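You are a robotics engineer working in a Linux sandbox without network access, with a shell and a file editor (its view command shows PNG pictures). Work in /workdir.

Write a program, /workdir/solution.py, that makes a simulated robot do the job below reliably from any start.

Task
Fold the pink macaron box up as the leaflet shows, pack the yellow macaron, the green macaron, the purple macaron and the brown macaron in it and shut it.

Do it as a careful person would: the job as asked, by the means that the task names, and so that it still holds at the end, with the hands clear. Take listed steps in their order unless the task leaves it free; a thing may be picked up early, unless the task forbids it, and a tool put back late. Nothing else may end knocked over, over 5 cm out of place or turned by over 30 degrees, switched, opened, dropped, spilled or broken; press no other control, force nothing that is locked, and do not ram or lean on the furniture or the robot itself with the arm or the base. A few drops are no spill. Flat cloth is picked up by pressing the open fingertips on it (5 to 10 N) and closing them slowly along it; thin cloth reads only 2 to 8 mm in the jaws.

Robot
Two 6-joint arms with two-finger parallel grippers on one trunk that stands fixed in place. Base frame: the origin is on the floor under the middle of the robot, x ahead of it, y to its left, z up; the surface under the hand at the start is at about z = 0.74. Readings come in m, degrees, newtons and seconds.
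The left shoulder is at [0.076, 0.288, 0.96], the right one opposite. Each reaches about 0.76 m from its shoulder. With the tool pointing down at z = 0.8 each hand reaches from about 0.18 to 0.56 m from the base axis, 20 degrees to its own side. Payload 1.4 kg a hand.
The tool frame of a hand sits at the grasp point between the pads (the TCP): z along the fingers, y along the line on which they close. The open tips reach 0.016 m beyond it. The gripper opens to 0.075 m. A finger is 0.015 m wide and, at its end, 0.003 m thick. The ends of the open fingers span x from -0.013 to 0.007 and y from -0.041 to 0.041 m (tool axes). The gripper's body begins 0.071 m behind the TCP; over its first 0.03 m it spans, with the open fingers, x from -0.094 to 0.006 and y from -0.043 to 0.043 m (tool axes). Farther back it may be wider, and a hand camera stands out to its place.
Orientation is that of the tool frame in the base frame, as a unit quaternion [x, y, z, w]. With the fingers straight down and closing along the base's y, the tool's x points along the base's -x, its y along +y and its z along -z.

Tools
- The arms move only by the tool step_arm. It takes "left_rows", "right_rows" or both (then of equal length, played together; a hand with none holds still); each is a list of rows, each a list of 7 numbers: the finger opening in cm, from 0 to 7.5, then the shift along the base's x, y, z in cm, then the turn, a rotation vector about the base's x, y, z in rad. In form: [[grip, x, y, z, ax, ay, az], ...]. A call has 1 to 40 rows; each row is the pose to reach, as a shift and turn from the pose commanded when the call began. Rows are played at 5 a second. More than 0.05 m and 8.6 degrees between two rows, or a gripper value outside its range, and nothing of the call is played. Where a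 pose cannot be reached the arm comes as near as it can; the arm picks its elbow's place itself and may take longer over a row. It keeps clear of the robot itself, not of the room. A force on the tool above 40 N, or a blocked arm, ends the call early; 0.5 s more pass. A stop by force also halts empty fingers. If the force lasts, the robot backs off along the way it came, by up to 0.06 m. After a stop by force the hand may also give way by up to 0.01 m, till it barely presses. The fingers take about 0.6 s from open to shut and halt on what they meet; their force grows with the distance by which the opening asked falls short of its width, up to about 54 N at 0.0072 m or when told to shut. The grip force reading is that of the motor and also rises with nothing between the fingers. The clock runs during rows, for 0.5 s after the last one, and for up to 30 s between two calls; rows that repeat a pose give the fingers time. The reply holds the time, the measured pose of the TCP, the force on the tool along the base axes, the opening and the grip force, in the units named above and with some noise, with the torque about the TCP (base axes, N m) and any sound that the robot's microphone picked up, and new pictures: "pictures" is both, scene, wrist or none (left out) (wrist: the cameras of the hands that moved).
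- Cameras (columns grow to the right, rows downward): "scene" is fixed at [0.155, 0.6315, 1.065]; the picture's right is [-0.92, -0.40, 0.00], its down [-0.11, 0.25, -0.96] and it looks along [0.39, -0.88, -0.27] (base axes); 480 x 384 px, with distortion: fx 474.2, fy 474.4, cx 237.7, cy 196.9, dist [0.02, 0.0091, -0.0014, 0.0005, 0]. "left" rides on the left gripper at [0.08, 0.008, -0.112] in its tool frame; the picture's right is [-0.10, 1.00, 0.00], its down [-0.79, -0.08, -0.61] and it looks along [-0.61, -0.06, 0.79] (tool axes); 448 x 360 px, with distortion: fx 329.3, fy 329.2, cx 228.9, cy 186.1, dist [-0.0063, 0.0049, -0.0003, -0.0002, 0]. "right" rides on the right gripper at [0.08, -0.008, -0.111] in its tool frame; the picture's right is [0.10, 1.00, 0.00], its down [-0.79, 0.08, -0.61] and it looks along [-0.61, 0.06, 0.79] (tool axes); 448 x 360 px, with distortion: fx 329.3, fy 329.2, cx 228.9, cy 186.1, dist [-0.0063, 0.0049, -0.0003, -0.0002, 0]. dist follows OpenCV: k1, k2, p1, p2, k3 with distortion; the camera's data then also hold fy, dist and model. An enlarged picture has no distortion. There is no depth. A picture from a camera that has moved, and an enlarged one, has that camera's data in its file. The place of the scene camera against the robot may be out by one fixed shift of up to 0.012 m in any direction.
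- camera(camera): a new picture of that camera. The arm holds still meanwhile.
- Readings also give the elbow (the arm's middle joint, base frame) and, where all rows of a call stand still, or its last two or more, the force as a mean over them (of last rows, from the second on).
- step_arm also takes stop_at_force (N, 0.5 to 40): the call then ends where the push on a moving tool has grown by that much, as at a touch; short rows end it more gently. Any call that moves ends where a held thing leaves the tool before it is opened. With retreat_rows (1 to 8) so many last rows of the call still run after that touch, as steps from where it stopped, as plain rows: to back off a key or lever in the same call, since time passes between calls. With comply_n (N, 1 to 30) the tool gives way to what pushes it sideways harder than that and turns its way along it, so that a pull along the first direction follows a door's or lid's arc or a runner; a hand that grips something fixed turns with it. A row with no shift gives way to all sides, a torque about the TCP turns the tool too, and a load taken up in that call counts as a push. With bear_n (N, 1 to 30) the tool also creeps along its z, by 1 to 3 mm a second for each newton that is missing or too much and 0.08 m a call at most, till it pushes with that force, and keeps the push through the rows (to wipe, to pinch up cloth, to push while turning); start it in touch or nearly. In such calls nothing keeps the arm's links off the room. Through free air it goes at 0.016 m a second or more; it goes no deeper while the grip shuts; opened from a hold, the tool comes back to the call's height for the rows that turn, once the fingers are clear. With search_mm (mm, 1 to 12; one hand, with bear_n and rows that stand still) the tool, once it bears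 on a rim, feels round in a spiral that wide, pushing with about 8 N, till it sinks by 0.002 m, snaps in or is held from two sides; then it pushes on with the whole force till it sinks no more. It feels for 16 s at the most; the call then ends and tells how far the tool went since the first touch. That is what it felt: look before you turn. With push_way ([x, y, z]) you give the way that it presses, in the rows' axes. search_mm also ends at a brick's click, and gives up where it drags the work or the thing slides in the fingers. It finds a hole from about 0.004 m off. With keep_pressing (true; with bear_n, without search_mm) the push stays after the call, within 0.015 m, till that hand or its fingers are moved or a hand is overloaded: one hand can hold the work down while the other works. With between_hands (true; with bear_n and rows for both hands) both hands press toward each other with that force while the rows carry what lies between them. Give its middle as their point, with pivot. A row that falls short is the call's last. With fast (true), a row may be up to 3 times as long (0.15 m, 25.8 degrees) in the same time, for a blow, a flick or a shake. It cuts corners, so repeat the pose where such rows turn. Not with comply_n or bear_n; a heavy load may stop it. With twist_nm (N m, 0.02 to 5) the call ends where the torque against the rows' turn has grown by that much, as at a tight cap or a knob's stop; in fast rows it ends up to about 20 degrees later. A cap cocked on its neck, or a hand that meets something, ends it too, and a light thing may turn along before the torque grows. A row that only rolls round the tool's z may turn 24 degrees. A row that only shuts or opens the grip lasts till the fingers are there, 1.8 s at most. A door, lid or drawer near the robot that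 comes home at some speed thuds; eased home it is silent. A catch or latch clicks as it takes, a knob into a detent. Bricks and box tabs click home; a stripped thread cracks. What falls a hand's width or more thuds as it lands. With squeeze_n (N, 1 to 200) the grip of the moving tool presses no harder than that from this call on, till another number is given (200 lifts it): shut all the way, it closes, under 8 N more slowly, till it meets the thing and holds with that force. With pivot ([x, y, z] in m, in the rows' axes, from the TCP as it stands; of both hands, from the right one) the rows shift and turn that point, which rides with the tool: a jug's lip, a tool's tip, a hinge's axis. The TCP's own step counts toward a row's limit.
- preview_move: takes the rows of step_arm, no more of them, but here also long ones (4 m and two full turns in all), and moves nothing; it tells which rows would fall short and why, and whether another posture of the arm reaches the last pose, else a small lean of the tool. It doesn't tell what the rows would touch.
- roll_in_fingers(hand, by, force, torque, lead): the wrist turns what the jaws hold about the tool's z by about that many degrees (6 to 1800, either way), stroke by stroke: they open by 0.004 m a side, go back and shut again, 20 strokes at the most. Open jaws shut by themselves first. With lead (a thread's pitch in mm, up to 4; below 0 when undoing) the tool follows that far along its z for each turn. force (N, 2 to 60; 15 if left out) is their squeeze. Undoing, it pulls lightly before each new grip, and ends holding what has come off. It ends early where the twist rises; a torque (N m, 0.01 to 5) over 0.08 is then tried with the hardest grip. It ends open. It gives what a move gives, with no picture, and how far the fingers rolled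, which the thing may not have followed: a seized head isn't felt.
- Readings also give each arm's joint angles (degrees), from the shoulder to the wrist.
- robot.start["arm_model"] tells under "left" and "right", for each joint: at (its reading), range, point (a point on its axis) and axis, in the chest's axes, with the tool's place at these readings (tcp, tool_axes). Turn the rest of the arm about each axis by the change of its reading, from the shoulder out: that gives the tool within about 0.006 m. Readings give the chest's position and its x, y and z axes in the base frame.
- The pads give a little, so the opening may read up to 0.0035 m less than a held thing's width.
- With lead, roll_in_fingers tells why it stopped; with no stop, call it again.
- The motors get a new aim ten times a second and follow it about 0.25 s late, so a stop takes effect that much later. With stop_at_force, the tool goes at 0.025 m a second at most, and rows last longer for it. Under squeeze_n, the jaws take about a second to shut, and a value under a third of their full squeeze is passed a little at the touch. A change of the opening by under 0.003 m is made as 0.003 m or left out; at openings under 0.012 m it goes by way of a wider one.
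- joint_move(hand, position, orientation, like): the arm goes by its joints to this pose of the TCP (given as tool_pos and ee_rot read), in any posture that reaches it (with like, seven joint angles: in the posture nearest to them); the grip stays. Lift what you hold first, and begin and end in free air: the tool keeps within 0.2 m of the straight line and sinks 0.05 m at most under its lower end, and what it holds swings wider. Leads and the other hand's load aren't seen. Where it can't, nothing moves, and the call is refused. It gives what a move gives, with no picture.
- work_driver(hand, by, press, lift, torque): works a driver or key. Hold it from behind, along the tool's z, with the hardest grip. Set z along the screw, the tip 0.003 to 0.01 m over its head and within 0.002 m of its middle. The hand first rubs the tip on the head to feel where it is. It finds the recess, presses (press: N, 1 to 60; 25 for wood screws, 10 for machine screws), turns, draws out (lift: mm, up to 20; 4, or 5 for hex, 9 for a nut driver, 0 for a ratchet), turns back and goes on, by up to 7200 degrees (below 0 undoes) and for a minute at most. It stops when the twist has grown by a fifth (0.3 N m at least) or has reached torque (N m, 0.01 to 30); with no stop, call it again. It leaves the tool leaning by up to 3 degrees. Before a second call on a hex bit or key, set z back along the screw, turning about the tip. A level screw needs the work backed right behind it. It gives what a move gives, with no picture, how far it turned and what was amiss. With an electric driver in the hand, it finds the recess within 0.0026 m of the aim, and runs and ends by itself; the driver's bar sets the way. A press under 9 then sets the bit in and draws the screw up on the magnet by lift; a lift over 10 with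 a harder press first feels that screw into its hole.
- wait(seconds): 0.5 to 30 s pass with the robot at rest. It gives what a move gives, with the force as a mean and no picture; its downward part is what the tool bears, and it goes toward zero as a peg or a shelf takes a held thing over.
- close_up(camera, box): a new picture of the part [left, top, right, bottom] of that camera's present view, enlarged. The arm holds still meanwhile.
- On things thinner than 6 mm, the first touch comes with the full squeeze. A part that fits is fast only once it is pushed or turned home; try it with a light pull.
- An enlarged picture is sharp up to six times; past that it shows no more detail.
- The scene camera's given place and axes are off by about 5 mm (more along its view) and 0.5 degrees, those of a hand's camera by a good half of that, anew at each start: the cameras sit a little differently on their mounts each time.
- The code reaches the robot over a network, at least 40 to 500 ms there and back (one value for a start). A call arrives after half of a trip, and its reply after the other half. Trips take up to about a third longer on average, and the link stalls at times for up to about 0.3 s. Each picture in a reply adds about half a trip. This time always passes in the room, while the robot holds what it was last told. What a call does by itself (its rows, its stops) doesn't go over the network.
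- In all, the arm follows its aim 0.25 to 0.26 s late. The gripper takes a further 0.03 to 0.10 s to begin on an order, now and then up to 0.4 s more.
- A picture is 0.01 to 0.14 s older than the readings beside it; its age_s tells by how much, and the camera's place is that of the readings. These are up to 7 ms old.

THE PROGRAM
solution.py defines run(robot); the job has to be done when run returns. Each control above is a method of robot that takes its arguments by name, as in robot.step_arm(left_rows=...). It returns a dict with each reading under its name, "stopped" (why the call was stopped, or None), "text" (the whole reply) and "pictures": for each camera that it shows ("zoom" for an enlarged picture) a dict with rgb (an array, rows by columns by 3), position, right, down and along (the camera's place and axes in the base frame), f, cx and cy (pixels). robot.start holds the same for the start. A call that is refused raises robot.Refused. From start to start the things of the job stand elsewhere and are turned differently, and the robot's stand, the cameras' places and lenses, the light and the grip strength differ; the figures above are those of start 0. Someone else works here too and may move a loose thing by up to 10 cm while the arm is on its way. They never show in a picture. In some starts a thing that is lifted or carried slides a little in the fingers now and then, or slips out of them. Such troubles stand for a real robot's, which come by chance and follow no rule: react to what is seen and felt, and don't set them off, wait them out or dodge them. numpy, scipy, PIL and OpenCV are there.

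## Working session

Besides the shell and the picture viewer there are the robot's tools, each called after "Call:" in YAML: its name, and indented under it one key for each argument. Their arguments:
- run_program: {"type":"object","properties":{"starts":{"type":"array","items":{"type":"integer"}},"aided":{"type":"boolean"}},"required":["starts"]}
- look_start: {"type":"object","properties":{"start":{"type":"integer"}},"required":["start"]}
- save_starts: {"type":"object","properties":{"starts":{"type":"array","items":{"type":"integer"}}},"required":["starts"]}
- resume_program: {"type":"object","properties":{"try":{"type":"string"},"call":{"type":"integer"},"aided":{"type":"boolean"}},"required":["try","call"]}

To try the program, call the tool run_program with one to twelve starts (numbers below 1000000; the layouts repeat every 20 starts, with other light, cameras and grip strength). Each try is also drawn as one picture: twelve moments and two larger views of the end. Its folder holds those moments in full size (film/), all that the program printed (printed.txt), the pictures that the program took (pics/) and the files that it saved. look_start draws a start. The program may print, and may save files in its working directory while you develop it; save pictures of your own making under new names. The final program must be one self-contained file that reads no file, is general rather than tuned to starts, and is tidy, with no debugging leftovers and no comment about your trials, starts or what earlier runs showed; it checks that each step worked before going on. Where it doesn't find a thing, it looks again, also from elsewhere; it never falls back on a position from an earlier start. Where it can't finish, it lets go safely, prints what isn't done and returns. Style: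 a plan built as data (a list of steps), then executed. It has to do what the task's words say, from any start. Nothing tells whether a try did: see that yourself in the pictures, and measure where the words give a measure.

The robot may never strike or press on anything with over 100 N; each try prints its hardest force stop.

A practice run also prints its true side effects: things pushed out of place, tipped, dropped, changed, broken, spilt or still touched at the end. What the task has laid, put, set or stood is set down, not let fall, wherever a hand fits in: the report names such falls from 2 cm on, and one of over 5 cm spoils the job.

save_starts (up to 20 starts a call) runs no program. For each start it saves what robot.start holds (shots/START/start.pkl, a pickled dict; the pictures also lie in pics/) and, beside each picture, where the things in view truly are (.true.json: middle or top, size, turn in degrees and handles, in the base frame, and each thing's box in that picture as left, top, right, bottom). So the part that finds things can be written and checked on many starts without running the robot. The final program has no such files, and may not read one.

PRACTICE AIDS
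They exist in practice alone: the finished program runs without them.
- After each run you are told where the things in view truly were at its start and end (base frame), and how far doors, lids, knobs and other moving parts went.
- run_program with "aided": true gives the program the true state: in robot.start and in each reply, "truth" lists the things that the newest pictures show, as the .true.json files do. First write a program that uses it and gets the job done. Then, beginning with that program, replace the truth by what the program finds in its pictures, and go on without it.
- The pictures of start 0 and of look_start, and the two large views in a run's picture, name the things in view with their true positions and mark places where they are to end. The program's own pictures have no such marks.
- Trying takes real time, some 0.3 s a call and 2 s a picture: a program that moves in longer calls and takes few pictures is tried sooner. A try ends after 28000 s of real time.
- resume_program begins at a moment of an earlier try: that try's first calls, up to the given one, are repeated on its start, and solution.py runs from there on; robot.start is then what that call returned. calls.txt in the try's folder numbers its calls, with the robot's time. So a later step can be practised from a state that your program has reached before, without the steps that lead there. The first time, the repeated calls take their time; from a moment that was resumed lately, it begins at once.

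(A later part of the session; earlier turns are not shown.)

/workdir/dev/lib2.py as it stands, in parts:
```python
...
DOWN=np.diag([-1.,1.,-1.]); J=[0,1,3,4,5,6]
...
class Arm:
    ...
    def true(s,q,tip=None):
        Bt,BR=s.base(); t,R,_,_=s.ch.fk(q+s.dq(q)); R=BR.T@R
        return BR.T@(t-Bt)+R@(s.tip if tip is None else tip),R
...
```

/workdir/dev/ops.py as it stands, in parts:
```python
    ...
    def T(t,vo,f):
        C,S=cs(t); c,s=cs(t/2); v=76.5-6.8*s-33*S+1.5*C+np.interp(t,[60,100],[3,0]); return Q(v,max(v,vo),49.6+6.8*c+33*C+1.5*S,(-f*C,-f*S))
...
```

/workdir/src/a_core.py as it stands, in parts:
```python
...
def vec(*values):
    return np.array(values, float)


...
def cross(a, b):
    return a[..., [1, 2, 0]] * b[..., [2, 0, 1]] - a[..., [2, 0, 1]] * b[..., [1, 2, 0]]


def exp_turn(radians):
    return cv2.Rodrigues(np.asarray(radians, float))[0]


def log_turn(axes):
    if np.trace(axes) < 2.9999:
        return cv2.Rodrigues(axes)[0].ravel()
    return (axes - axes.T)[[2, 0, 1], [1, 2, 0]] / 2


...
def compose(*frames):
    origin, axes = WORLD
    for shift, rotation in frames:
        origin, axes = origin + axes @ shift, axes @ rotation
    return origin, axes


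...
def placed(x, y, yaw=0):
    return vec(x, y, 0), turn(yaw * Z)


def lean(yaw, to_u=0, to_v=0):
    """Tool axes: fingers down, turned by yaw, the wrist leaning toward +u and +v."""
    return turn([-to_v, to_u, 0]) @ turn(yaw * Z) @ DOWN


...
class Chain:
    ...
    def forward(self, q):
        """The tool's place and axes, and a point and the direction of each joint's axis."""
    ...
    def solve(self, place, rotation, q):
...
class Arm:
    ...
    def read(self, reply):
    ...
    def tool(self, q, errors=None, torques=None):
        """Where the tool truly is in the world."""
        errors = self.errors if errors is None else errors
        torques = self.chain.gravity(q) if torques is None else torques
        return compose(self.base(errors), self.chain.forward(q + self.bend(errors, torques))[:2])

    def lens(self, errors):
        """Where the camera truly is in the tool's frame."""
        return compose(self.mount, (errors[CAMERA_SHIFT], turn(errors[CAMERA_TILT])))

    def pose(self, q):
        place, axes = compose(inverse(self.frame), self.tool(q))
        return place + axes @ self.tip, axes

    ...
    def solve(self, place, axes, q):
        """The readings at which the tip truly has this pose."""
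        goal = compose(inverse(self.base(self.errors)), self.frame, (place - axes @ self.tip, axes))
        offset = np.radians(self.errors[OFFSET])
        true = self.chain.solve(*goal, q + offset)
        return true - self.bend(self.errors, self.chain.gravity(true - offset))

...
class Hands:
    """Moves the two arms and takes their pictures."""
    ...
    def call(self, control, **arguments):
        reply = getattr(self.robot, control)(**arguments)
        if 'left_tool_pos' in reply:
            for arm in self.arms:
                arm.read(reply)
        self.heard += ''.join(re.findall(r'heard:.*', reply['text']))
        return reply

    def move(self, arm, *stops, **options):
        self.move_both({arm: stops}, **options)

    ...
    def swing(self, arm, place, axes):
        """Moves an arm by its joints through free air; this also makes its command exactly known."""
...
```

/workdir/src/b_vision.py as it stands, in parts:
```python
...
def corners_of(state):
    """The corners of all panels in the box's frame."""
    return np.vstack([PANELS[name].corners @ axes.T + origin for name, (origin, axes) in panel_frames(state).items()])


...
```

```bash
cd /workdir/dev; cat e22.py e21.py e23.py e24.py e25.py; cat old/e12.py; cat mk; cat dry.py clr2.py
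```

```text
def precrease(b,U=-4):
    h='L'; b.L.tip=np.array([0,0,16.]); b.locate()
    def Q(vi,vo,z,f=(0,0)): return (np.array([U,(vi+vo)/2,z]),DOWN,vo-vi,(0,*f))
    def C(fw,d,g=0,r=2.5,f=0):
        c,s=cs(fw); C,S=cs(d); return (np.array([U,76.5+48.1*c+r*C,1.5+48.1*s+r*S]),ori(0,0,90-d),g,(0,f*s,-f*c))
    b.go(L=[Q(105,170,105),Q(105,170,52),Q(85,125,52,(-2,0)),Q(70,90,52,(-3,0)),Q(66,78,52,(-4,0))],step=8); b.say('L',ang(b,h,'front'))
    b.go(L=[C(90,90,0,f=-3)],hold=3); b.say('L',ang(b,h,'front'))
    for part in(((80,92,1),(70,94,2),(60,96,4)),((45,100,5),(30,104,6)),((15,108,7),(2,112,9)),((0,118,12),)):
        b.go(L=[C(fw,d,0,3,f) for fw,d,f in part],step=5); b.say('L',ang(b,h,'front'))
    b.see((0,90,40),260)
    b.go(L=[C(10,100,0,3),C(30,100,0,3),C(50,115,0,3),C(28,95,0,3),C(28,95,25,3),C(28,95,25,65)],step=6); ang(b,h,'front'); b.see((0,90,40),260)
def square(b):
    for s in(1,-1):
        O=ori(-90,0,28); b.L.tip=np.array([0,s*30,16.])
        b.go(L=[((s*92,40,100),O,60),((s*92,40,36),),((s*80,40,36),),((s*72,40,36),None,None,(-s*3,0,0))],step=10,hold=3); b.see((0,60,40),300)
        b.go(L=[((s*80,40,36),),((s*92,40,36),),((s*92,40,100),)],step=6); b.see((0,60,40),300)
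    b.L.tip=np.array([0,0,16.])
def roll(b,U=0):
    h='L'
    def V(I,Q,f=(0,0)):
        I=np.array(I,float); Q=np.array(Q,float); d=Q-I
        return (np.r_[U,(I+Q)/2],ori(0,0,-np.degrees(np.arctan2(d[1],d[0]))),np.linalg.norm(d),(0,*f))
    b.go(L=[V((135,120),(165,85)),V((125,88),(150,30)),V((105,80),(125,14)),V((85,88),(112,25),(-1,2)),V((65,88),(96,36),(-3,1))],step=7); b.say('L',ang(b,h,'front'))
    b.go(L=[V((50,78),(80,41),(-4,0)),V((45,60),(80,41),(-2.5,-2)),V((44,42),(80,40),(-1,-4)),V((48,28),(79,28),(-1,-4)),V((53,12),(79,12),(-1,-2))],step=4,ang=5); b.say('L',ang(b,h,'front')); print('== pinch',b.n)
    b.go(L=[((U,72,13),None,0,(0,0,4))],hold=6,squeeze_n=200); b.say('L',ang(b,h,'front'))
    b.go(L=[((U,73,13),None,0,(0,0,-4))],hold=3,squeeze_n=12); b.say('L',ang(b,h,'front'))
    for z,f in((12,10),(11,16),(10,22)):
        b.go(L=[((U,73,z),None,0,(0,0,-f))],step=1,hold=3); b.say('L',ang(b,h,'front'))
    b.go(L=[((U,73,11),None,14,(0,0,-3)),((U,73,12),None,28),((U,73,75),)],step=8); ang(b,'L','front'); b.see((0,60,40),260)
def main(b): roll(b)
def move(b,B,yaw=0):
    c=b.cal; b.frame=b.L.frame=b.R.frame=(c['BR'].T@(np.array([*B,740.])-c['Bt']),c['BR'].T@Rz(yaw))
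def K(bw,t,H,r=36,gap=0,f=0,yaw=-20):
    p,R=mul(tilt(t),mul(panel('back',dict(back=bw)),(np.array([0,-76.5-r,-2.5-gap]),np.eye(3)))); return p,Rz(yaw*cs(H)[0])@ori(0,0,H-90),0,f*R[:,2]
def grab(b):
    b.locate(); b.L.tip=b.R.tip=np.array([0,0,16.])
    b.go(L=[((0,73,80),DOWN,40),wall(0,40),wall(0),wall(0)],step=15,hold=3,squeeze_n=35); b.say('L')
def P(bw,l,t,H,s=15,gap=0,f=0,yaw=-20):
    p,R=mul(tilt(t),mul(panel('lid',dict(back=bw,lid=l)),(np.array([0,-124.7-s,-2.5-gap]),np.eye(3)))); return p,Rz(yaw*cs(H)[0])@ori(0,0,H-90),0,f*R[:,2]
def seat(b):
    away(b,'R'); b.go(R=[((-20,-200,150),ori(0,0,-15))])
    b.locate(); b.L.tip=np.array([-2,0,16.]); O=ori(-90,0,-17)
    b.go(L=[((0,68,90),O,0),((0,67,58),)],squeeze_n=200)
    b.go(L=[((0,67,z),None,None,(0,-.22*f,-f)) for z,f in((54,3),(54,12),(53,20),(52,25))],step=1,hold=2); b.say('L',ang(b,'L','front'))
    b.go(L=[((0,69,52),),((0,69,75),)],step=8); ang(b,'L','front')
def up(b):
    T=42; b.go(L=[wall(3)]); move(b,(340,100)); b.go(L=[wall(3)],R=[((0,-280,100),ori(0,0,-20),0),((0,-335,60),ori(0,0,-55))]); b.go(L=[wall(14),wall(28),wall(T)])
    b.go(R=[P(0,0,T,20,100,80),P(0,0,T,14,15,15)])
    S=((0,3,T,14),(8,8,31,14),(18,10,20,14),(28,10,10,14),(40,10,-2,15))
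    b.go(R=[P(*x,f=min(x[0]/4,3.5)) for x in S],L=[wall(x[2]) for x in S],step=50,ang=12); b.see((0,-100,80),500); b.say('R')
    b.go(R=[P(bw,10,0,H,f=3.8) for bw,H in((55,20),(72,28),(90,35))],step=6); b.see((0,-100,80),500); b.say('R')
    b.go(R=[P(bw,10,0,H) for bw,H in((72,28),(55,20),(42,15))]+[P(36,10,0,15,50,22)],L=[wall(0)],step=8); b.see((0,-100,80),500)
A0=dict(back=35,lid=10)
def farwing(b,top=130):
    name='far wing'; A=A0; T=0
    b.go(R=[P(35,10,0,20,100,65)]); move(b,(340,90)); b.go(L=[wall(3),wall(0)],R=[on('lid',A,0,0,-350,70,up=-50)])
    def W(a,v,g): return on(name,{**A,name:a},T,86,v,g,0)
    b.go(R=[W(0,-335,70),W(0,-232,70),W(0,-232,0)],step=20,hold=3); b.say('R')
    b.go(R=[W(a,-232,0) for a in range(10,top+1,10)]); b.see((0,-130,130),400); b.say('R')
    b.go(R=[W(a,-232,0) for a in range(top,69,-10)]+[W(70,-232,20),W(70,-335,20)],step=15); b.see((0,-130,130),400)
def near(b,top=130,T=12):
    s=-1; name='near wing'; a0=45; A=A0
    move(b,(340,100),-10); b.go(L=[wall(3),wall(T)],R=[on('lid',A,T,60,-345,70)])
    def W(a,v,g,k=1): return on(name,{**A,name:a},T,s*86,v,g,-180*k)
    b.go(R=[on('lid',A,T,u,-335,70,turn) for u,turn in((0,-45),(-40,-90))])
    b.go(R=[W(a0,-335,70),W(a0,-232,70),W(a0,-232,0)],step=20,hold=3); b.say('R')
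    b.go(R=[W(a,-232,0) for a in range(a0+5,top+1,10)]); b.see((0,-130,130),400); b.say('R')
    b.go(R=[W(a,-232,0) for a in range(top,69,-10)]+[W(70,-232,20),W(70,-335,20)],step=15); b.see((0,-130,130),400)
    b.go(R=[on('lid',A,T,u,-345,70,turn) for u,turn in((-40,-45),(-20,0))])
def flap(b,top=130):
    A=A0; move(b,(320,60),0); b.go(L=[wall(3),wall(0)],R=[on('lid',A,0,-20,-345,70)])
    b.go(R=[on('flap',A,0,-20,-278,70),on('flap',A,0,-20,-278,0)],step=15,hold=3)
    def F(k,f,g=0,v=-278): return on('flap',dict(back=A['back']*(1-k)+4*k,lid=A['lid']*(1-k),flap=f),0,-20,v,g)
    b.go(R=[F(k,k*70) for k in np.arange(.1,1.01,.1)]+[F(1,f) for f in range(75,top+1,5)]); b.see((0,-200,50),400); b.say('R')
    b.go(R=[F(1,f) for f in range(top,69,-10)]+[F(1,70,30),F(1,70,30,-330)]); b.see((0,-200,50),400)
def press(b,name='lid flap',c=(0,-266),n=(0,-1),zh=22,r=29):
    O=DOWN; c=np.array([*c,0.]); n=np.array([*n,0.])
    def p(t,f,r=r): C,S=cs(t); return (c+(r*C+4*S)*n+(np.interp(t,[80,130],[zh,1.5])+r*S-1.5*C)*Z,O,0,f*(-S*n+C*Z))
    b.go(R=[(c+35*n+90*Z,O,0),(c+35*n+(zh+22)*Z,)])
    b.go(R=[p(t,f) for t,f in((70,0),(85,2),(100,3),(115,4),(130,5),(145,6),(158,8),(170,10),(175,14))],step=4,hold=2); b.say('R',ang(b,'R',name,300))
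    b.go(R=[p(t,0,r+3) for t in(160,140,120,100)]+[(c+8*n+90*Z,)],step=8); b.see((0,-200,50),400)
def crease(b,name,c,n,yaw=90,lv=-10,r=29,D=42):
    c=np.array([*c,0.]); n=np.array([*n,0.]); ax=cross(n,Z)
    def two(I,Q,f=0):
        I=np.array(I,float); Q=np.array(Q,float); d=Q-I; m=(I+Q)/2
        return (c+m[0]*n+m[1]*Z,rv(ax*np.arctan2(d[1],d[0]))@ori(yaw,0,lv),np.linalg.norm(d),-f*Z)
    def p(t,f,I=(-D,3)): C,S=cs(t); return two(I,(r*C+1.5*S,1.5+r*S-1.5*C),f)
    b.go(R=[two((-D,80),(29,100)),two((-D,12),(29,32)),two((-D,4),(24,30)),p(66,8)],step=12); b.say('R',ang(b,'R',name,400))
    b.go(R=[p(t,f) for t,f in((85,8),(100,9),(115,10),(130,12),(140,12))],step=3,ang=3,hold=2); b.say('R',ang(b,'R',name,400))
    b.go(R=[p(145,8,(-D-2,18)),p(158,10,(-52,20)),p(170,14,(-54,16)),p(175,20,(-54,14))],step=3,ang=3,hold=2); b.say('R',ang(b,'R',name,400)); b.see((0,-200,50),400)
    b.go(R=[p(t,0,(-54,20)) for t in(170,140,110)]+[two((-54,30),(10,40)),two((-54,80),(10,90))],step=8); b.see((0,-200,50),400)
def main(b):
    b.mem['next']=0; play(b,[(seat,),(grab,),(up,),(farwing,),(near,),(flap,),(press,),(crease,'left lid wing',(67.2,-205),(1,0)),(crease,'right lid wing',(-67.2,-205),(-1,0)),(up,)])
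def pinlid(b):
    b.go(L=[wall(0,30),((0,73,90),DOWN,30)],squeeze_n=200); b.locate(); O=ori(0,-12,28)
    b.go(R=[((20,-280,110),ori(90,0,-30),75)])
    b.go(L=[((-12,-120,110),O,0),((-12,-163,40),)]); b.go(L=[((-12,-163,14),)],step=5); z0=touch(b,'L',(-12,-163,9)); b.go(L=[((-12,-163,z0),O,0,(0,0,-24))]); b.say('L'); b.locate()
def wover(b,s,V=-220,r=31):
    name=('left' if s>0 else 'right')+' lid wing'; c=np.array([s*67.2,V,0]); n=np.array([s,0,0.]); O=ori(90,s*7,-30); b.R.tip=np.array([7,-s*37.5,16.])
    def p(t,r,f): C,S=cs(t); return (c+(r*C+1.5*S)*n+(1.5+r*S-1.5*C)*Z,O,75,f*(-S*n+C*Z))
    b.go(R=[(c+30*n+75*Z,O,75),(c+30*n+28*Z,)])
    track(b,'R',[p(t,r,f) for t,f in((70,0),(90,2.5),(110,4.5),(130,6),(145,7),(158,8),(168,10),(174,13))],talk=False); b.say("R",ang(b,"R",name,300))
    b.go(R=[p(t,r+2,0) for t in(165,145,120,95)]+[(c+12*n+(r+45)*Z,)],step=8); b.see((0,-200,50),400)
def main(b):
    b.mem['next']=0; play(b,[(pinlid,),(wover,1),(wover,-1)])
def unpin(b):
    b.R.tip=np.array([0,0,16.]); b.go(R=[((*b.cmd('R')[:2],140),),((0,-330,140),ori(0,0,-20),0)])
    p=b.cmd('L'); b.go(L=[(p,),(p+[0,0,3],),(p+[0,15,40],),((0,-100,110),),((0,73,110),DOWN,40)],step=12)
def up(b):
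    T=42; b.go(L=[wall(3)]); move(b,(340,100)); b.go(L=[wall(3)],R=[((0,-360,130),ori(0,0,-30),0),((0,-350,60),ori(0,0,-55))]); b.go(L=[wall(14),wall(28),wall(T)])
    b.go(R=[P(0,0,T,20,100,80),P(0,0,T,14,15,15)])
    S=((0,3,T,14),(8,8,31,14),(18,10,20,14),(28,10,10,14),(40,10,-2,15))
    b.go(R=[P(*x,f=min(x[0]/4,3.5)) for x in S],L=[wall(x[2]) for x in S],step=50,ang=12); b.see((0,-100,80),500); b.say('R')
    b.go(R=[P(bw,10,0,H,f=3.8) for bw,H in((55,20),(72,28),(90,35))],step=6); b.see((0,-100,80),500); b.say('R')
    b.go(R=[P(bw,10,0,H) for bw,H in((72,28),(55,20),(42,15))]+[P(36,10,0,15,50,22)],L=[wall(0)],step=8); b.see((0,-100,80),500)
def horn(lean,g,z=32,out=0,f=0):
    C,S=cs(lean); return (np.array([0,78-g/2*C+out*S,z+g/2*S+out*C]),ori(0,0,lean),g,(0,-f,0))
def shut(b,s=30):
    b.go(L=[wall(0,25),((0,73,32),DOWN,25),((0,73,32),DOWN,0)],hold=3,squeeze_n=35)
    b.go(R=[P(36,10,0,15,s,12),P(38,10,0,15,s)]+[P(bw,l,0,H,s,f=f) for bw,l,H,f in((55,12,20,2),(72,14,28,3),(88,16,35,4))],step=6); b.see((0,0,80),400); b.say('LR')
    b.go(R=[P(90,l,0,H,s,f=f) for l,H,f in((22,38,6),(30,42,7))],step=4); b.see((0,0,80),400); b.say('LR'); print('== pivot',b.n)
    b.go(L=[horn(0,13,f=2),horn(10,16,f=3),horn(20,19,f=3),horn(32,22,f=3)],ang=4); b.see((0,0,80),400); b.say('LR')
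    for part in(((42,48),(55,54)),((65,58),(72,61)),((78,64),(82,65))):
        b.go(R=[P(90,l,0,H,s,f=7) for l,H in part],step=3); b.see((0,0,80),400); b.say('LR')
    print('== out',b.n); b.go(L=[horn(32,22,out=10),horn(32,22,out=60)],step=6); b.see((0,0,80),400)
    b.go(R=[P(90,l,0,65,s,f=f) for l,f in((86,8),(90,10))],step=3,hold=3); b.see((0,0,80),400); b.say('R'); print('== release',b.n)
    b.go(R=[P(90,90,0,65,s),P(90,90,0,65,s,60)],step=6); b.see((0,0,80),400)
def main(b):
    b.mem['next']=0; play(b,[(unpin,),(grab,),(up,),(shut,)])
def hg(lean,z): C,S=cs(lean); return 9.8*C+(51.2-z)*S+2.5
def H_(lean,z=30,out=0,f=0): return horn(lean,hg(lean,z),z,out,f)
def shut(b,s=48):
    look=lambda:(b.see((0,20,80),330),b.say('LR'))
    def Q(l,H,f,fv=0): x=P(90,l,0,H,s,f=f); return (*x[:3],x[3]+[0,fv,0])
    b.go(L=[wall(0,25),((0,73,30),DOWN,25),((0,73,30),DOWN,0)],hold=3,squeeze_n=35)
    b.go(R=[P(36,10,0,15,s,12),P(38,10,0,15,s)]+[P(bw,l,0,H,s,f=f) for bw,l,H,f in((55,13,20,1.5),(72,16,28,2.5),(88,19,35,3))],step=6); look()
    b.go(R=[Q(26,40,4.5)],step=4); print('== pivot',b.n)
    b.go(L=[H_(l,f=2) for l in(0,12,25,38,50)],ang=4); look()
    b.go(R=[Q(42,48,4.5),Q(55,54,4.5),Q(68,58,5)],step=3); look(); print('== horn',b.n)
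    for lean,l,f,fv in((40,68,6,0),(30,68,7,1),(20,70,8,1),(16,76,10,1),(20,80,11,1)):
        b.go(L=[H_(lean)],R=[Q(l,60,f,fv)],step=2,ang=3,hold=2); look()
    print('== out',b.n); b.go(L=[H_(28),H_(28,out=10),H_(28,out=60)],R=[Q(82,62,8,2)],step=6); look()
    b.go(R=[Q(86,65,9,2),Q(90,65,12,2)],step=3,hold=3); look(); print('== release',b.n)
    b.go(R=[P(90,90,0,65,s),P(90,90,0,65,s,60)],step=3); look(); b.call('wait',seconds=10); look()
def main(b):
    b.mem['next']=0; play(b,[(pinlid,),(wover,1),(wover,-1),(unpin,),(grab,),(up,),(shut,)])
def main(b):
    play(b,[(start,),(pin,'R'),(side,1),(drag,'R',(25,0)),(pin,'R'),(side,-1),(ear,'L',-1),(ear,'L',1),(away,'L'),(away,'R'),(pin,'L'),(ear,'R',-1),(ear,'R',1),(away,'R'),(away,'L')])
#!/bin/bash
# RES="023 49" ./mk files...
cd /workdir/dev
python3 - $RES > /tmp/state.py <<'P'
import sys,pickle,glob
print('STATE=',repr(pickle.dumps(pickle.load(open(glob.glob(f'/workdir/runs/{sys.argv[1]}*')[0]+'/states.pkl','rb'))[int(sys.argv[2])])) if len(sys.argv)>1 else None)
P
cat /tmp/state.py cal2.py lib2.py "$@" > ../solution.py; OMP_NUM_THREADS=1 python3 dry.py 2>&1 | tail -${N:-12}
"kinematic dry run of ../solution.py: joint limits and clearances"
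import sys,pickle,numpy as np,importlib.util,os,io,contextlib
from scipy.spatial import cKDTree
from scipy.spatial.transform import Rotation as Rot
sys.path.insert(0,'/workdir/dev'); from clr2 import hand
import lib1; from lib1 import Chain,rv,J
from cal2 import CAL
st=pickle.load(open('/workdir/shots/2/start.pkl','rb'))
import json,glob
T=[t for f in sorted(glob.glob('/workdir/shots/2/pics/*.true.json')) for t in json.load(open(f))['things']]
class Fake:
    class Refused(Exception): pass
    def __init__(s):
        s.start=dict(st,truth=T); s.ch={h:Chain(st['arm_model'][h]) for h in('left','right')}; s.q={}; s.g={}; s.n=0; s.bad=[]
        for h,c in s.ch.items(): s.q[h]=c.ik(np.array(st[h+'_tool_pos'])*1000,Rot.from_quat(st[h+'_ee_rot']).as_matrix(),c.at); s.g[h]=75
    def reply(s):
        r=dict(text='',stopped=None,pictures={k:st['pictures']['scene'] for k in('scene','zoom','left','right')},truth=T)
        for h,c in s.ch.items():
            t,R=c.fk(s.q[h])[:2]; r.update({h+'_tool_pos':t/1000,h+'_ee_rot':Rot.from_matrix(R).as_quat(),h+'_force':[0,0,0],h+'_moment':[0,0,0],h+'_joint angles':np.insert(np.degrees(s.q[h]),2,0),h+'_grip_width':s.g[h]/1000,h+'_grasp_force':0})
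        return r
    def check(s):
        C={};Lk={};o=dict()
        for h,c in s.ch.items():
            k=CAL[h]; q=s.q[h]; t,R,P,A=c.fk(q); pts=hand(s.g[h],1 if h=='left' else -1); X=np.vstack(list(pts.values()))
            W=X@R.T+t; o['plat']=min(o.get('plat',999),np.hypot(np.maximum(W[:,0]-146,0),np.maximum(W[:,2]-844,0)).min()-20)
            l=[P[2],P[3],t+R@[-42.5,0,-167],t+R@[-42.5,0,-131]]; Lk[h]=np.vstack([a+(b-a)*np.linspace(0,1,12)[:,None] for a,b in zip(l,l[1:])])
            t,R=c.fk(q+k['off']+k['sag']*(c.grav(q)-lib1.G0))[:2]; C[h]=((X@R.T+t)-k['Bt'])@k['BR']
            o['low']=min(o.get('low',999),C[h][len(pts['finger']):,2].min()-15)
            o['lim']=min(o.get('lim',999),np.degrees(np.minimum(q-c.lim[:,0],c.lim[:,1]-q)).min()); o['elbow']=min(o.get('elbow',999),160-np.degrees(q[2]))
        o['hands']=cKDTree(C['left']).query(C['right'])[0].min()-8; o['links']=np.linalg.norm(Lk['left'][:,None]-Lk['right'],axis=2).min()-142
        return o
    def step_arm(s,**kw):
        s.n+=1; T0={h:c.fk(s.q[h])[:2] for h,c in s.ch.items()}; n=max(len(kw.get(h+'_rows',[])) for h in s.ch); w={}
        for i in range(n):
            for h,c in s.ch.items():
                if h+'_rows' in kw:
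                    r=np.array(kw[h+'_rows'][i]); s.q[h]=c.ik(T0[h][0]+r[1:4]*10,rv(r[4:])@T0[h][1],s.q[h]); s.g[h]=r[0]*10
            if i%2==0 or i==n-1:
                for k,v in s.check().items(): w[k]=min(w.get(k,999),v)
        w={k:int(v) for k,v in w.items() if v<5}
        if w: s.bad.append((s.n,w))
        return s.reply()
    def joint_move(s,hand,position,orientation,like): s.n+=1; s.q[hand]=np.radians(np.array(like)[J]); return s.reply()
    def __getattr__(s,k):
        def f(**kw): s.n+=1; return s.reply()
        return f
sp=importlib.util.spec_from_file_location('sol','/workdir/solution.py'); m=importlib.util.module_from_spec(sp); sp.loader.exec_module(m)
os.chdir('/tmp'); f=Fake()
if m.STATE:
    z=pickle.loads(m.STATE); f.q={'left':z['L']['qc'],'right':z['R']['qc']}; f.g={'left':z['L']['g'],'right':z['R']['g']}; f.n=z['n']; T[:]=list(z['truth'].values()); f.start.update(f.reply())
with contextlib.redirect_stdout(io.StringIO()) as o: m.run(f)
print('calls',f.n); print('\n'.join(l for l in o.getvalue().split('\n') if 'LIMIT' in l))

import re
st=[(int(l.split()[-1]),l[3:50]) for l in o.getvalue().split('\n') if re.match(r'==.* \d+$',l)]
for (n0,t),(n1,_) in zip(st or [(0,'')],st[1:]+[(9999,'')]):
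    w={}
    for n,d in f.bad:
        if n0<n<=n1:
            for k,v in d.items():
                if v<w.get(k,(99,))[0]: w[k]=(v,n-n0)
    if w: print(t,w)
from clr import *
from scipy.optimize import least_squares
from scipy.spatial import cKDTree
def boxpts(lo,hi,st=8):
    g=np.stack(np.meshgrid(*[np.linspace(a,b,max(2,int((b-a)/st)+1)) for a,b in zip(lo,hi)],indexing='ij'),-1).reshape(-1,3)
    return g[((g==lo)|(g==hi)).any(1)]
def hand(g,side=1):
    parts={}
    f=[]
    for z in np.linspace(16,-71,14):
        th=3+(min(16-z,70))/70*19; x0=max(-94,-11-(16-z)*1.2)
        for x in np.linspace(x0,7,max(2,int((7-x0)/8))):
            for s in(1,-1): f+=[[x,s*(g/2+th),z],[x,s*g/2,z]]
    parts['finger']=np.array(f); parts['body']=boxpts([-94,-43,-101],[6,43,-71])
    parts['wrist']=np.array([[-42.5+30*np.cos(t),30*np.sin(t),z] for t in np.arange(0,6.28,.4) for z in np.arange(-105,-200,-10)])
    parts['cam']=boxpts([-14,-14,-14],[14,14,14],7)+[80,8*side,-112]
    parts['stalk']=np.array([[x,0,-125] for x in range(-10,70,8)])
    return parts
def world(h,q,g):
    t,R,P,A=CH[h].fk(q); p={k:v@R.T+t for k,v in hand(g,1 if h=='left' else -1).items()}
    return p,P
if __name__=='__main__':
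  B=bounds()
  for k,q,qr,gl,gr in B:
    if k=='other': continue
    p,P=world('left',q,gl)
    o=[]
    for n,X in p.items():
        d=np.hypot(np.maximum(X[:,0]-145,0),np.maximum(X[:,2]-845,0)); i=d.argmin(); o.append((d[i],n,X[i].round()))
    o.sort(key=lambda x:x[0]); print('%.0f %s %s | %.0f %s'%(*o[0],*o[1][:2]))
  res=[]
  for k,q,qr,gl,gr in B:
    if k!='other': continue
    p,P=world('left',q,gl); r,Pr=world('right',qr,gr); o=[]
    for n,X in p.items():
        T=cKDTree(X)
        for m,Y in r.items(): o.append((T.query(Y)[0].min(),n,m))
    res.append(min(o))
  import collections
  D=collections.defaultdict(list)
  for d,n,m in res: D[tuple(sorted((n,m)))].append(int(d))
  for k,v in D.items(): print(k,sorted(v))
```

```bash
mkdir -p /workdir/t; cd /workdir
cat > t/base.py <<'E'
import sys,os,glob,pickle,json,types
os.environ['OMP_NUM_THREADS']='1'
import numpy as np
np.set_printoptions(precision=1,suppress=True,linewidth=170)
def load(upto='z'):
    m=types.ModuleType('sol'); sys.modules['sol']=m
    exec(compile(''.join(open(f).read() for f in sorted(glob.glob('/workdir/src/*.py')) if os.path.basename(f)[0]<=upto),'sol','exec'),m.__dict__); return m
LAY=[(342,-54,18,544,-150),(269,-62,-10,444,-213),(332,-8,7,538,-139),(322,75,-23,538,-71),(355,13,-18,545,11),(318,9,6,537,0),(337,-35,-18,545,0),(323,26,2,484,-198),(381,69,-34,595,-120),(317,-60,-1,495,0),(357,-44,-13,542,0),(261,-13,7,491,0),(391,2,-17,589,0),(274,37,-21,491,0),(384,32,18,595,-170),(303,136,5,481,0),(229,154,5,436,-62),(297,52,-10,485,0),(273,40,2,487,0),(273,46,-23,495,0)]
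def start(n): return pickle.load(open(f'/workdir/shots/{n}/start.pkl','rb'))
def things(n): return {t['name']:t for f in sorted(glob.glob(f'/workdir/shots/{n}/pics/*.true.json')) for t in json.load(open(f))['things']}
def boxpts(lo,hi,st=8):
    g=np.stack(np.meshgrid(*[np.linspace(a,b,max(2,int((b-a)/st)+1)) for a,b in zip(lo,hi)],indexing='ij'),-1).reshape(-1,3)
    return g[((g==lo)|(g==hi)).any(1)]
_H={}
def hand(g,side=1):
    g=round(g)
    if (g,side) in _H: return _H[g,side]
    f=[]
    for z in np.linspace(16,-71,14):
        th=3+(min(16-z,70))/70*19; x0=max(-94,-11-(16-z)*1.2)
        for x in np.linspace(x0,7,max(2,int((7-x0)/8))):
            for s in(1,-1): f+=[[x,s*(g/2+th),z],[x,s*g/2,z]]
    rest=[boxpts([-94,-43,-101],[6,43,-71]),[[-42.5+30*np.cos(t),30*np.sin(t),z] for t in np.arange(0,6.28,.4) for z in np.arange(-105,-200,-10)],boxpts([-14,-14,-14],[14,14,14],7)+[80,8*side,-112],[[x,0,-125] for x in range(-10,70,8)]]
    _H[g,side]=np.vstack([f]+rest),len(f); return _H[g,side]
LIM=np.array([[-148,173],[-88,118],[2,175],[-88,88],[2,178],[-118,118]])
E
cat > t/design.py <<'E'
from base import *
S=load('b'); globals().update({k:v for k,v in vars(S).items() if not k.startswith('__')})
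st=start(2); a=Arm('left',st); print(np.array(st['arm_model']['left']['range'])[JOINTS].tolist(),np.array(st['arm_model']['right']['range'])[JOINTS].tolist())
print({k:(v if k!='rgb' else 0) for k,v in st['pictures']['left'].items()})
for n in(0,8):
  for k,t in things(n).items():
    if 'macaron box' not in k: print(n,k,{x:t[x] for x in t if x not in('name','box')})
E
cd t; python3 design.py; ls ../shots/2/pics
```

```text
[[-148.0, 173.0], [-88.0, 118.0], [2.0, 175.0], [-88.0, 88.0], [2.0, 178.0], [-118.0, 118.0]] [[-148.0, 173.0], [-88.0, 118.0], [2.0, 175.0], [-88.0, 88.0], [2.0, 178.0], [-118.0, 118.0]]
{'position': array([0.2, 0.1, 1.1]), 'right': array([0.1, 1. , 0. ]), 'down': array([ 0.8, -0.1,  0.6]), 'along': array([ 0.6, -0.1, -0.8]), 'f': 329.3, 'cx': 228.9, 'cy': 186.1, 'fy': 329.2, 'dist': array([-0.,  0., -0., -0.,  0.]), 'model': 'radial', 'age_s': 0.043, 'rgb': 0}
0 macaron {'centre': [0.545, -0.15, 0.757], 'size': [0.046, 0.046, 0.023], 'yaw': -149.0, 'tilt': 0, 'foot_top_z': [0.746, 0.769]}
8 macaron {'centre': [0.595, -0.12, 0.757], 'size': [0.046, 0.046, 0.023], 'yaw': -150.0, 'tilt': 0, 'foot_top_z': [0.746, 0.769]}
000_left.json
000_left.png
000_left.true.json
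000_right.json
000_right.png
000_right.true.json
000_scene.json
000_scene.png
000_scene.true.json
```

```bash
cd /workdir/t; cat > design.py <<'E'
from base import *
S=load('b'); globals().update({k:v for k,v in vars(S).items() if not k.startswith('__')})
from scipy.spatial import cKDTree
st=start(2); rng=np.random.default_rng(0)
L,R=Arm('left',st),Arm('right',st)
def q_for(a,p,O):
    q=a.q
    p0,O0=a.pose(q); d=log_turn(O@O0.T)
    for k in(.25,.5,.75,1): q=a.solve(p0+(p-p0)*k,exp_turn(d*k)@O0,q)
    return q
def cloud(a,q,g=75):
    t,Rr,P,A=a.chain.forward(q); l=[P[2],P[3],t+Rr@[-42.5,0,-167],t+Rr@[-42.5,0,-131]]
    return hand(g,a.side)[0]@Rr.T+t,np.vstack([x+(y-x)*np.linspace(0,1,12)[:,None] for x,y in zip(l,l[1:])])
C=corners_of({})
pts=C[[i for i in range(len(C))]]
def pix(a,q,e,b):
    cam=compose(a.tool(q,e),a.lens(e)); o,Rb=placed(*b); X_=(pts@Rb.T+o-cam[0])@cam[1]
    return 329*X_[:,:2]/np.maximum(X_[:,2:],1)+[229,186],X_[:,2]
WORK={1:[((460,65,0),lean(-90,7,30)),((230,65,0),lean(-90,-7,30)),((400,130,20),lean(-60,8,28)),((280,130,20),lean(-120,-8,28)),((335,50,3),lean(0,-12,28)),((345,205,0),lean(0,-10,7)),((345,110,50),lean(0,0,-25)),((345,100,50),lean(-90,0,-17)),((340,170,20),lean(0,0,40)),((530,100,15),lean(0,-25))],
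 -1:[((335,10,3),lean(0,-12,-28)),((400,-70,20),lean(60,8,-28)),((280,-70,20),lean(120,-8,-28)),((340,-50,100),lean(-20,0,-70)),((340,0,50),lean(-10,0,-30)),((430,-150,20),lean(90,7,-30)),((250,-150,20),lean(90,-7,-30)),((530,-100,15),lean(0,-25)),((420,-100,130),lean(0,0,-50)),((260,-100,130),lean(130,0,-50))]}
for a,o in((L,R),(R,L)):
    s=a.side; oc,ol=cloud(o,q_for(o,vec(300,-s*260,180),DOWN)); T=cKDTree(oc); cand=[]
    while len(cand)<260:
        p=vec(rng.integers(26,41)*10,s*rng.integers(0,21)*10,rng.integers(7,17)*10); ang=(-s*rng.choice([-30,0,0,30,60,90,120]),rng.integers(-3,3)*10,s*rng.integers(-3,7)*10); O=lean(*ang)
        q=q_for(a,p,O)
        if np.linalg.norm(a.pose(q)[0]-p)>.5 or np.minimum(np.degrees(q)-LIM[:,0],LIM[:,1]-np.degrees(q)).min()<14 or np.degrees(q[2])>145: continue
        c,l=cloud(a,q)
        if np.hypot(np.maximum(c[:,0]-146,0),np.maximum(c[:,2]-844,0)).min()<55 or T.query(c)[0].min()<70 or np.linalg.norm(l[:,None]-ol,axis=2).min()<190 or c[:,2].min()<790 or c[c[:,2]<960,0].max()>440: continue
        infos=[];cnt=[]
        for lay in [LAY[i] for i in(0,1,3,8,14,16)]:
            b=vec(*lay[:3]); P,d=pix(a,q,a.errors,b); ok=(d>50)&(d<480)&(P[:,0]>25)&(P[:,0]<423)&(P[:,1]>25)&(P[:,1]<335)&~((P[:,1]>170)&(abs(P[:,0]-229)>65)); cnt.append(ok.sum())
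            Jm=np.array([(pix(a,q,a.errors+.01*ERROR_SPREAD*e,b)[0]-P)[ok].ravel()/.01 for e in np.eye(24)]+[(pix(a,q,a.errors,b+e*.1)[0]-P)[ok].ravel()/.1*30 for e in np.eye(3)]).T
            infos.append(Jm.T@Jm/1.5**2)
        if min(cnt)<22: continue
        cand.append((p,ang,np.array(infos),min(cnt)))
    W=[]
    for p,O in WORK[s]:
        p=vec(*p); q=q_for(a,p,O); f=lambda e:(lambda t:t[0]+t[1]@a.tip)(a.tool(q,e))
        Jw=np.array([(f(a.errors+.01*ERROR_SPREAD*e)-f(a.errors))/.01 for e in np.eye(24)]+[-30*X,-30*Y,-30*np.radians(1)*cross(Z,p-vec(330,20,0))]).T; W.append(Jw)
    W=np.vstack(W); H=np.array([np.eye(27)]*6)
    cost=lambda H:np.sqrt(np.mean([np.trace(W@np.linalg.solve(h,W.T)) for h in H[[0,2,5]]])/len(W))
    # box-relative cost uses the blank's own origin
    for k in range(12):
        i=min(range(len(cand)),key=lambda i:cost(H+cand[i][2])); c=cand.pop(i); H=H+c[2]; print(a.name,tuple(int(x) for x in(*c[0],*c[1])),c[3],'%.2f'%cost(H))
E
time python3 design.py
```

```text
left (330, 120, 70, -60, 0, 50) 25 5.71
left (340, 170, 150, -120, 0, -20) 23 2.95
left (310, 100, 90, -60, 20, 10) 26 2.28
left (270, 100, 70, -90, 10, 50) 26 2.01
left (260, 140, 90, -30, 0, 10) 22 1.89
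left (290, 190, 90, 0, 10, 50) 25 1.84
left (390, 180, 80, -120, -20, 20) 22 1.81
left (340, 170, 140, -90, 20, 30) 23 1.80
left (260, 140, 150, -120, -20, 10) 22 1.79
left (350, 10, 140, -120, -10, -10) 23 1.78
left (350, 130, 140, -120, -10, 50) 22 1.77
left (310, 200, 120, 0, 0, 30) 24 1.77
right (350, -100, 90, 90, 0, -60) 30 5.04
right (380, -120, 120, 120, 0, 0) 23 2.98
right (310, -90, 90, 60, 20, -10) 23 2.23
right (310, -180, 70, 60, -10, -50) 23 1.98
right (270, -170, 120, 90, -20, 10) 22 1.83
right (280, -150, 70, 90, 20, -50) 30 1.77
right (290, -20, 70, 120, 10, -50) 23 1.74
right (300, -10, 140, -30, 20, -60) 26 1.72
right (280, -160, 160, 0, 0, -30) 25 1.70
right (260, -180, 130, -30, 20, -60) 27 1.70
right (260, -100, 150, 120, -20, -20) 23 1.69
right (320, -120, 70, 90, -20, -10) 22 1.68
real	3m36.993s
user	3m36.522s
sys	0m0.085s
```

```bash
cd /workdir; cat > t/collect.py <<'E'

import pickle
CALIBRATION_POSES = [
    (280, 160, 160, 0, 0, 30), (290, 180, 100, 0, 10, 50), (300, 40, 140, 30, 20, 55), (265, 140, 90, -30, 0, 10),
    (310, 100, 90, -60, 20, 10), (330, 120, 70, -60, 0, 50), (275, 100, 70, -90, 10, 50), (340, 170, 140, -90, 20, 30),
    (380, 180, 80, -120, -20, 20), (340, 170, 150, -120, 0, -20)]
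def run(robot):
    h=Hands(robot); log=[]
    def pose(a,p): return vec(p[0],a.side*p[1],p[2]),lean(a.side*p[3],p[4],a.side*p[5])
    def snap(a,tag):
        r=h.call('camera',camera=a.name); log.append(dict(tag=tag,arm=a.name,q=a.q,pic=r['pictures'][a.name],truth=r.get('truth')))
    try:
        for a in h.arms: h.swing(a,*pose(a,(300,240,180,0,0,0)))
        for a in h.arms: snap(a,'home')
        for a in h.arms:
            for i,p in enumerate(CALIBRATION_POSES):
                h.move(a,pose(a,p),step=45,angle=8,hold=2); snap(a,i)
            h.move(a,pose(a,(300,240,180,0,0,0)),step=45,angle=8)
    finally:
        pickle.dump(dict(log=log,start=robot.start),open('log.pkl','wb'))
E
cat src/a_core.py src/b_vision.py t/collect.py > solution.py
```

```text
(no output)
```

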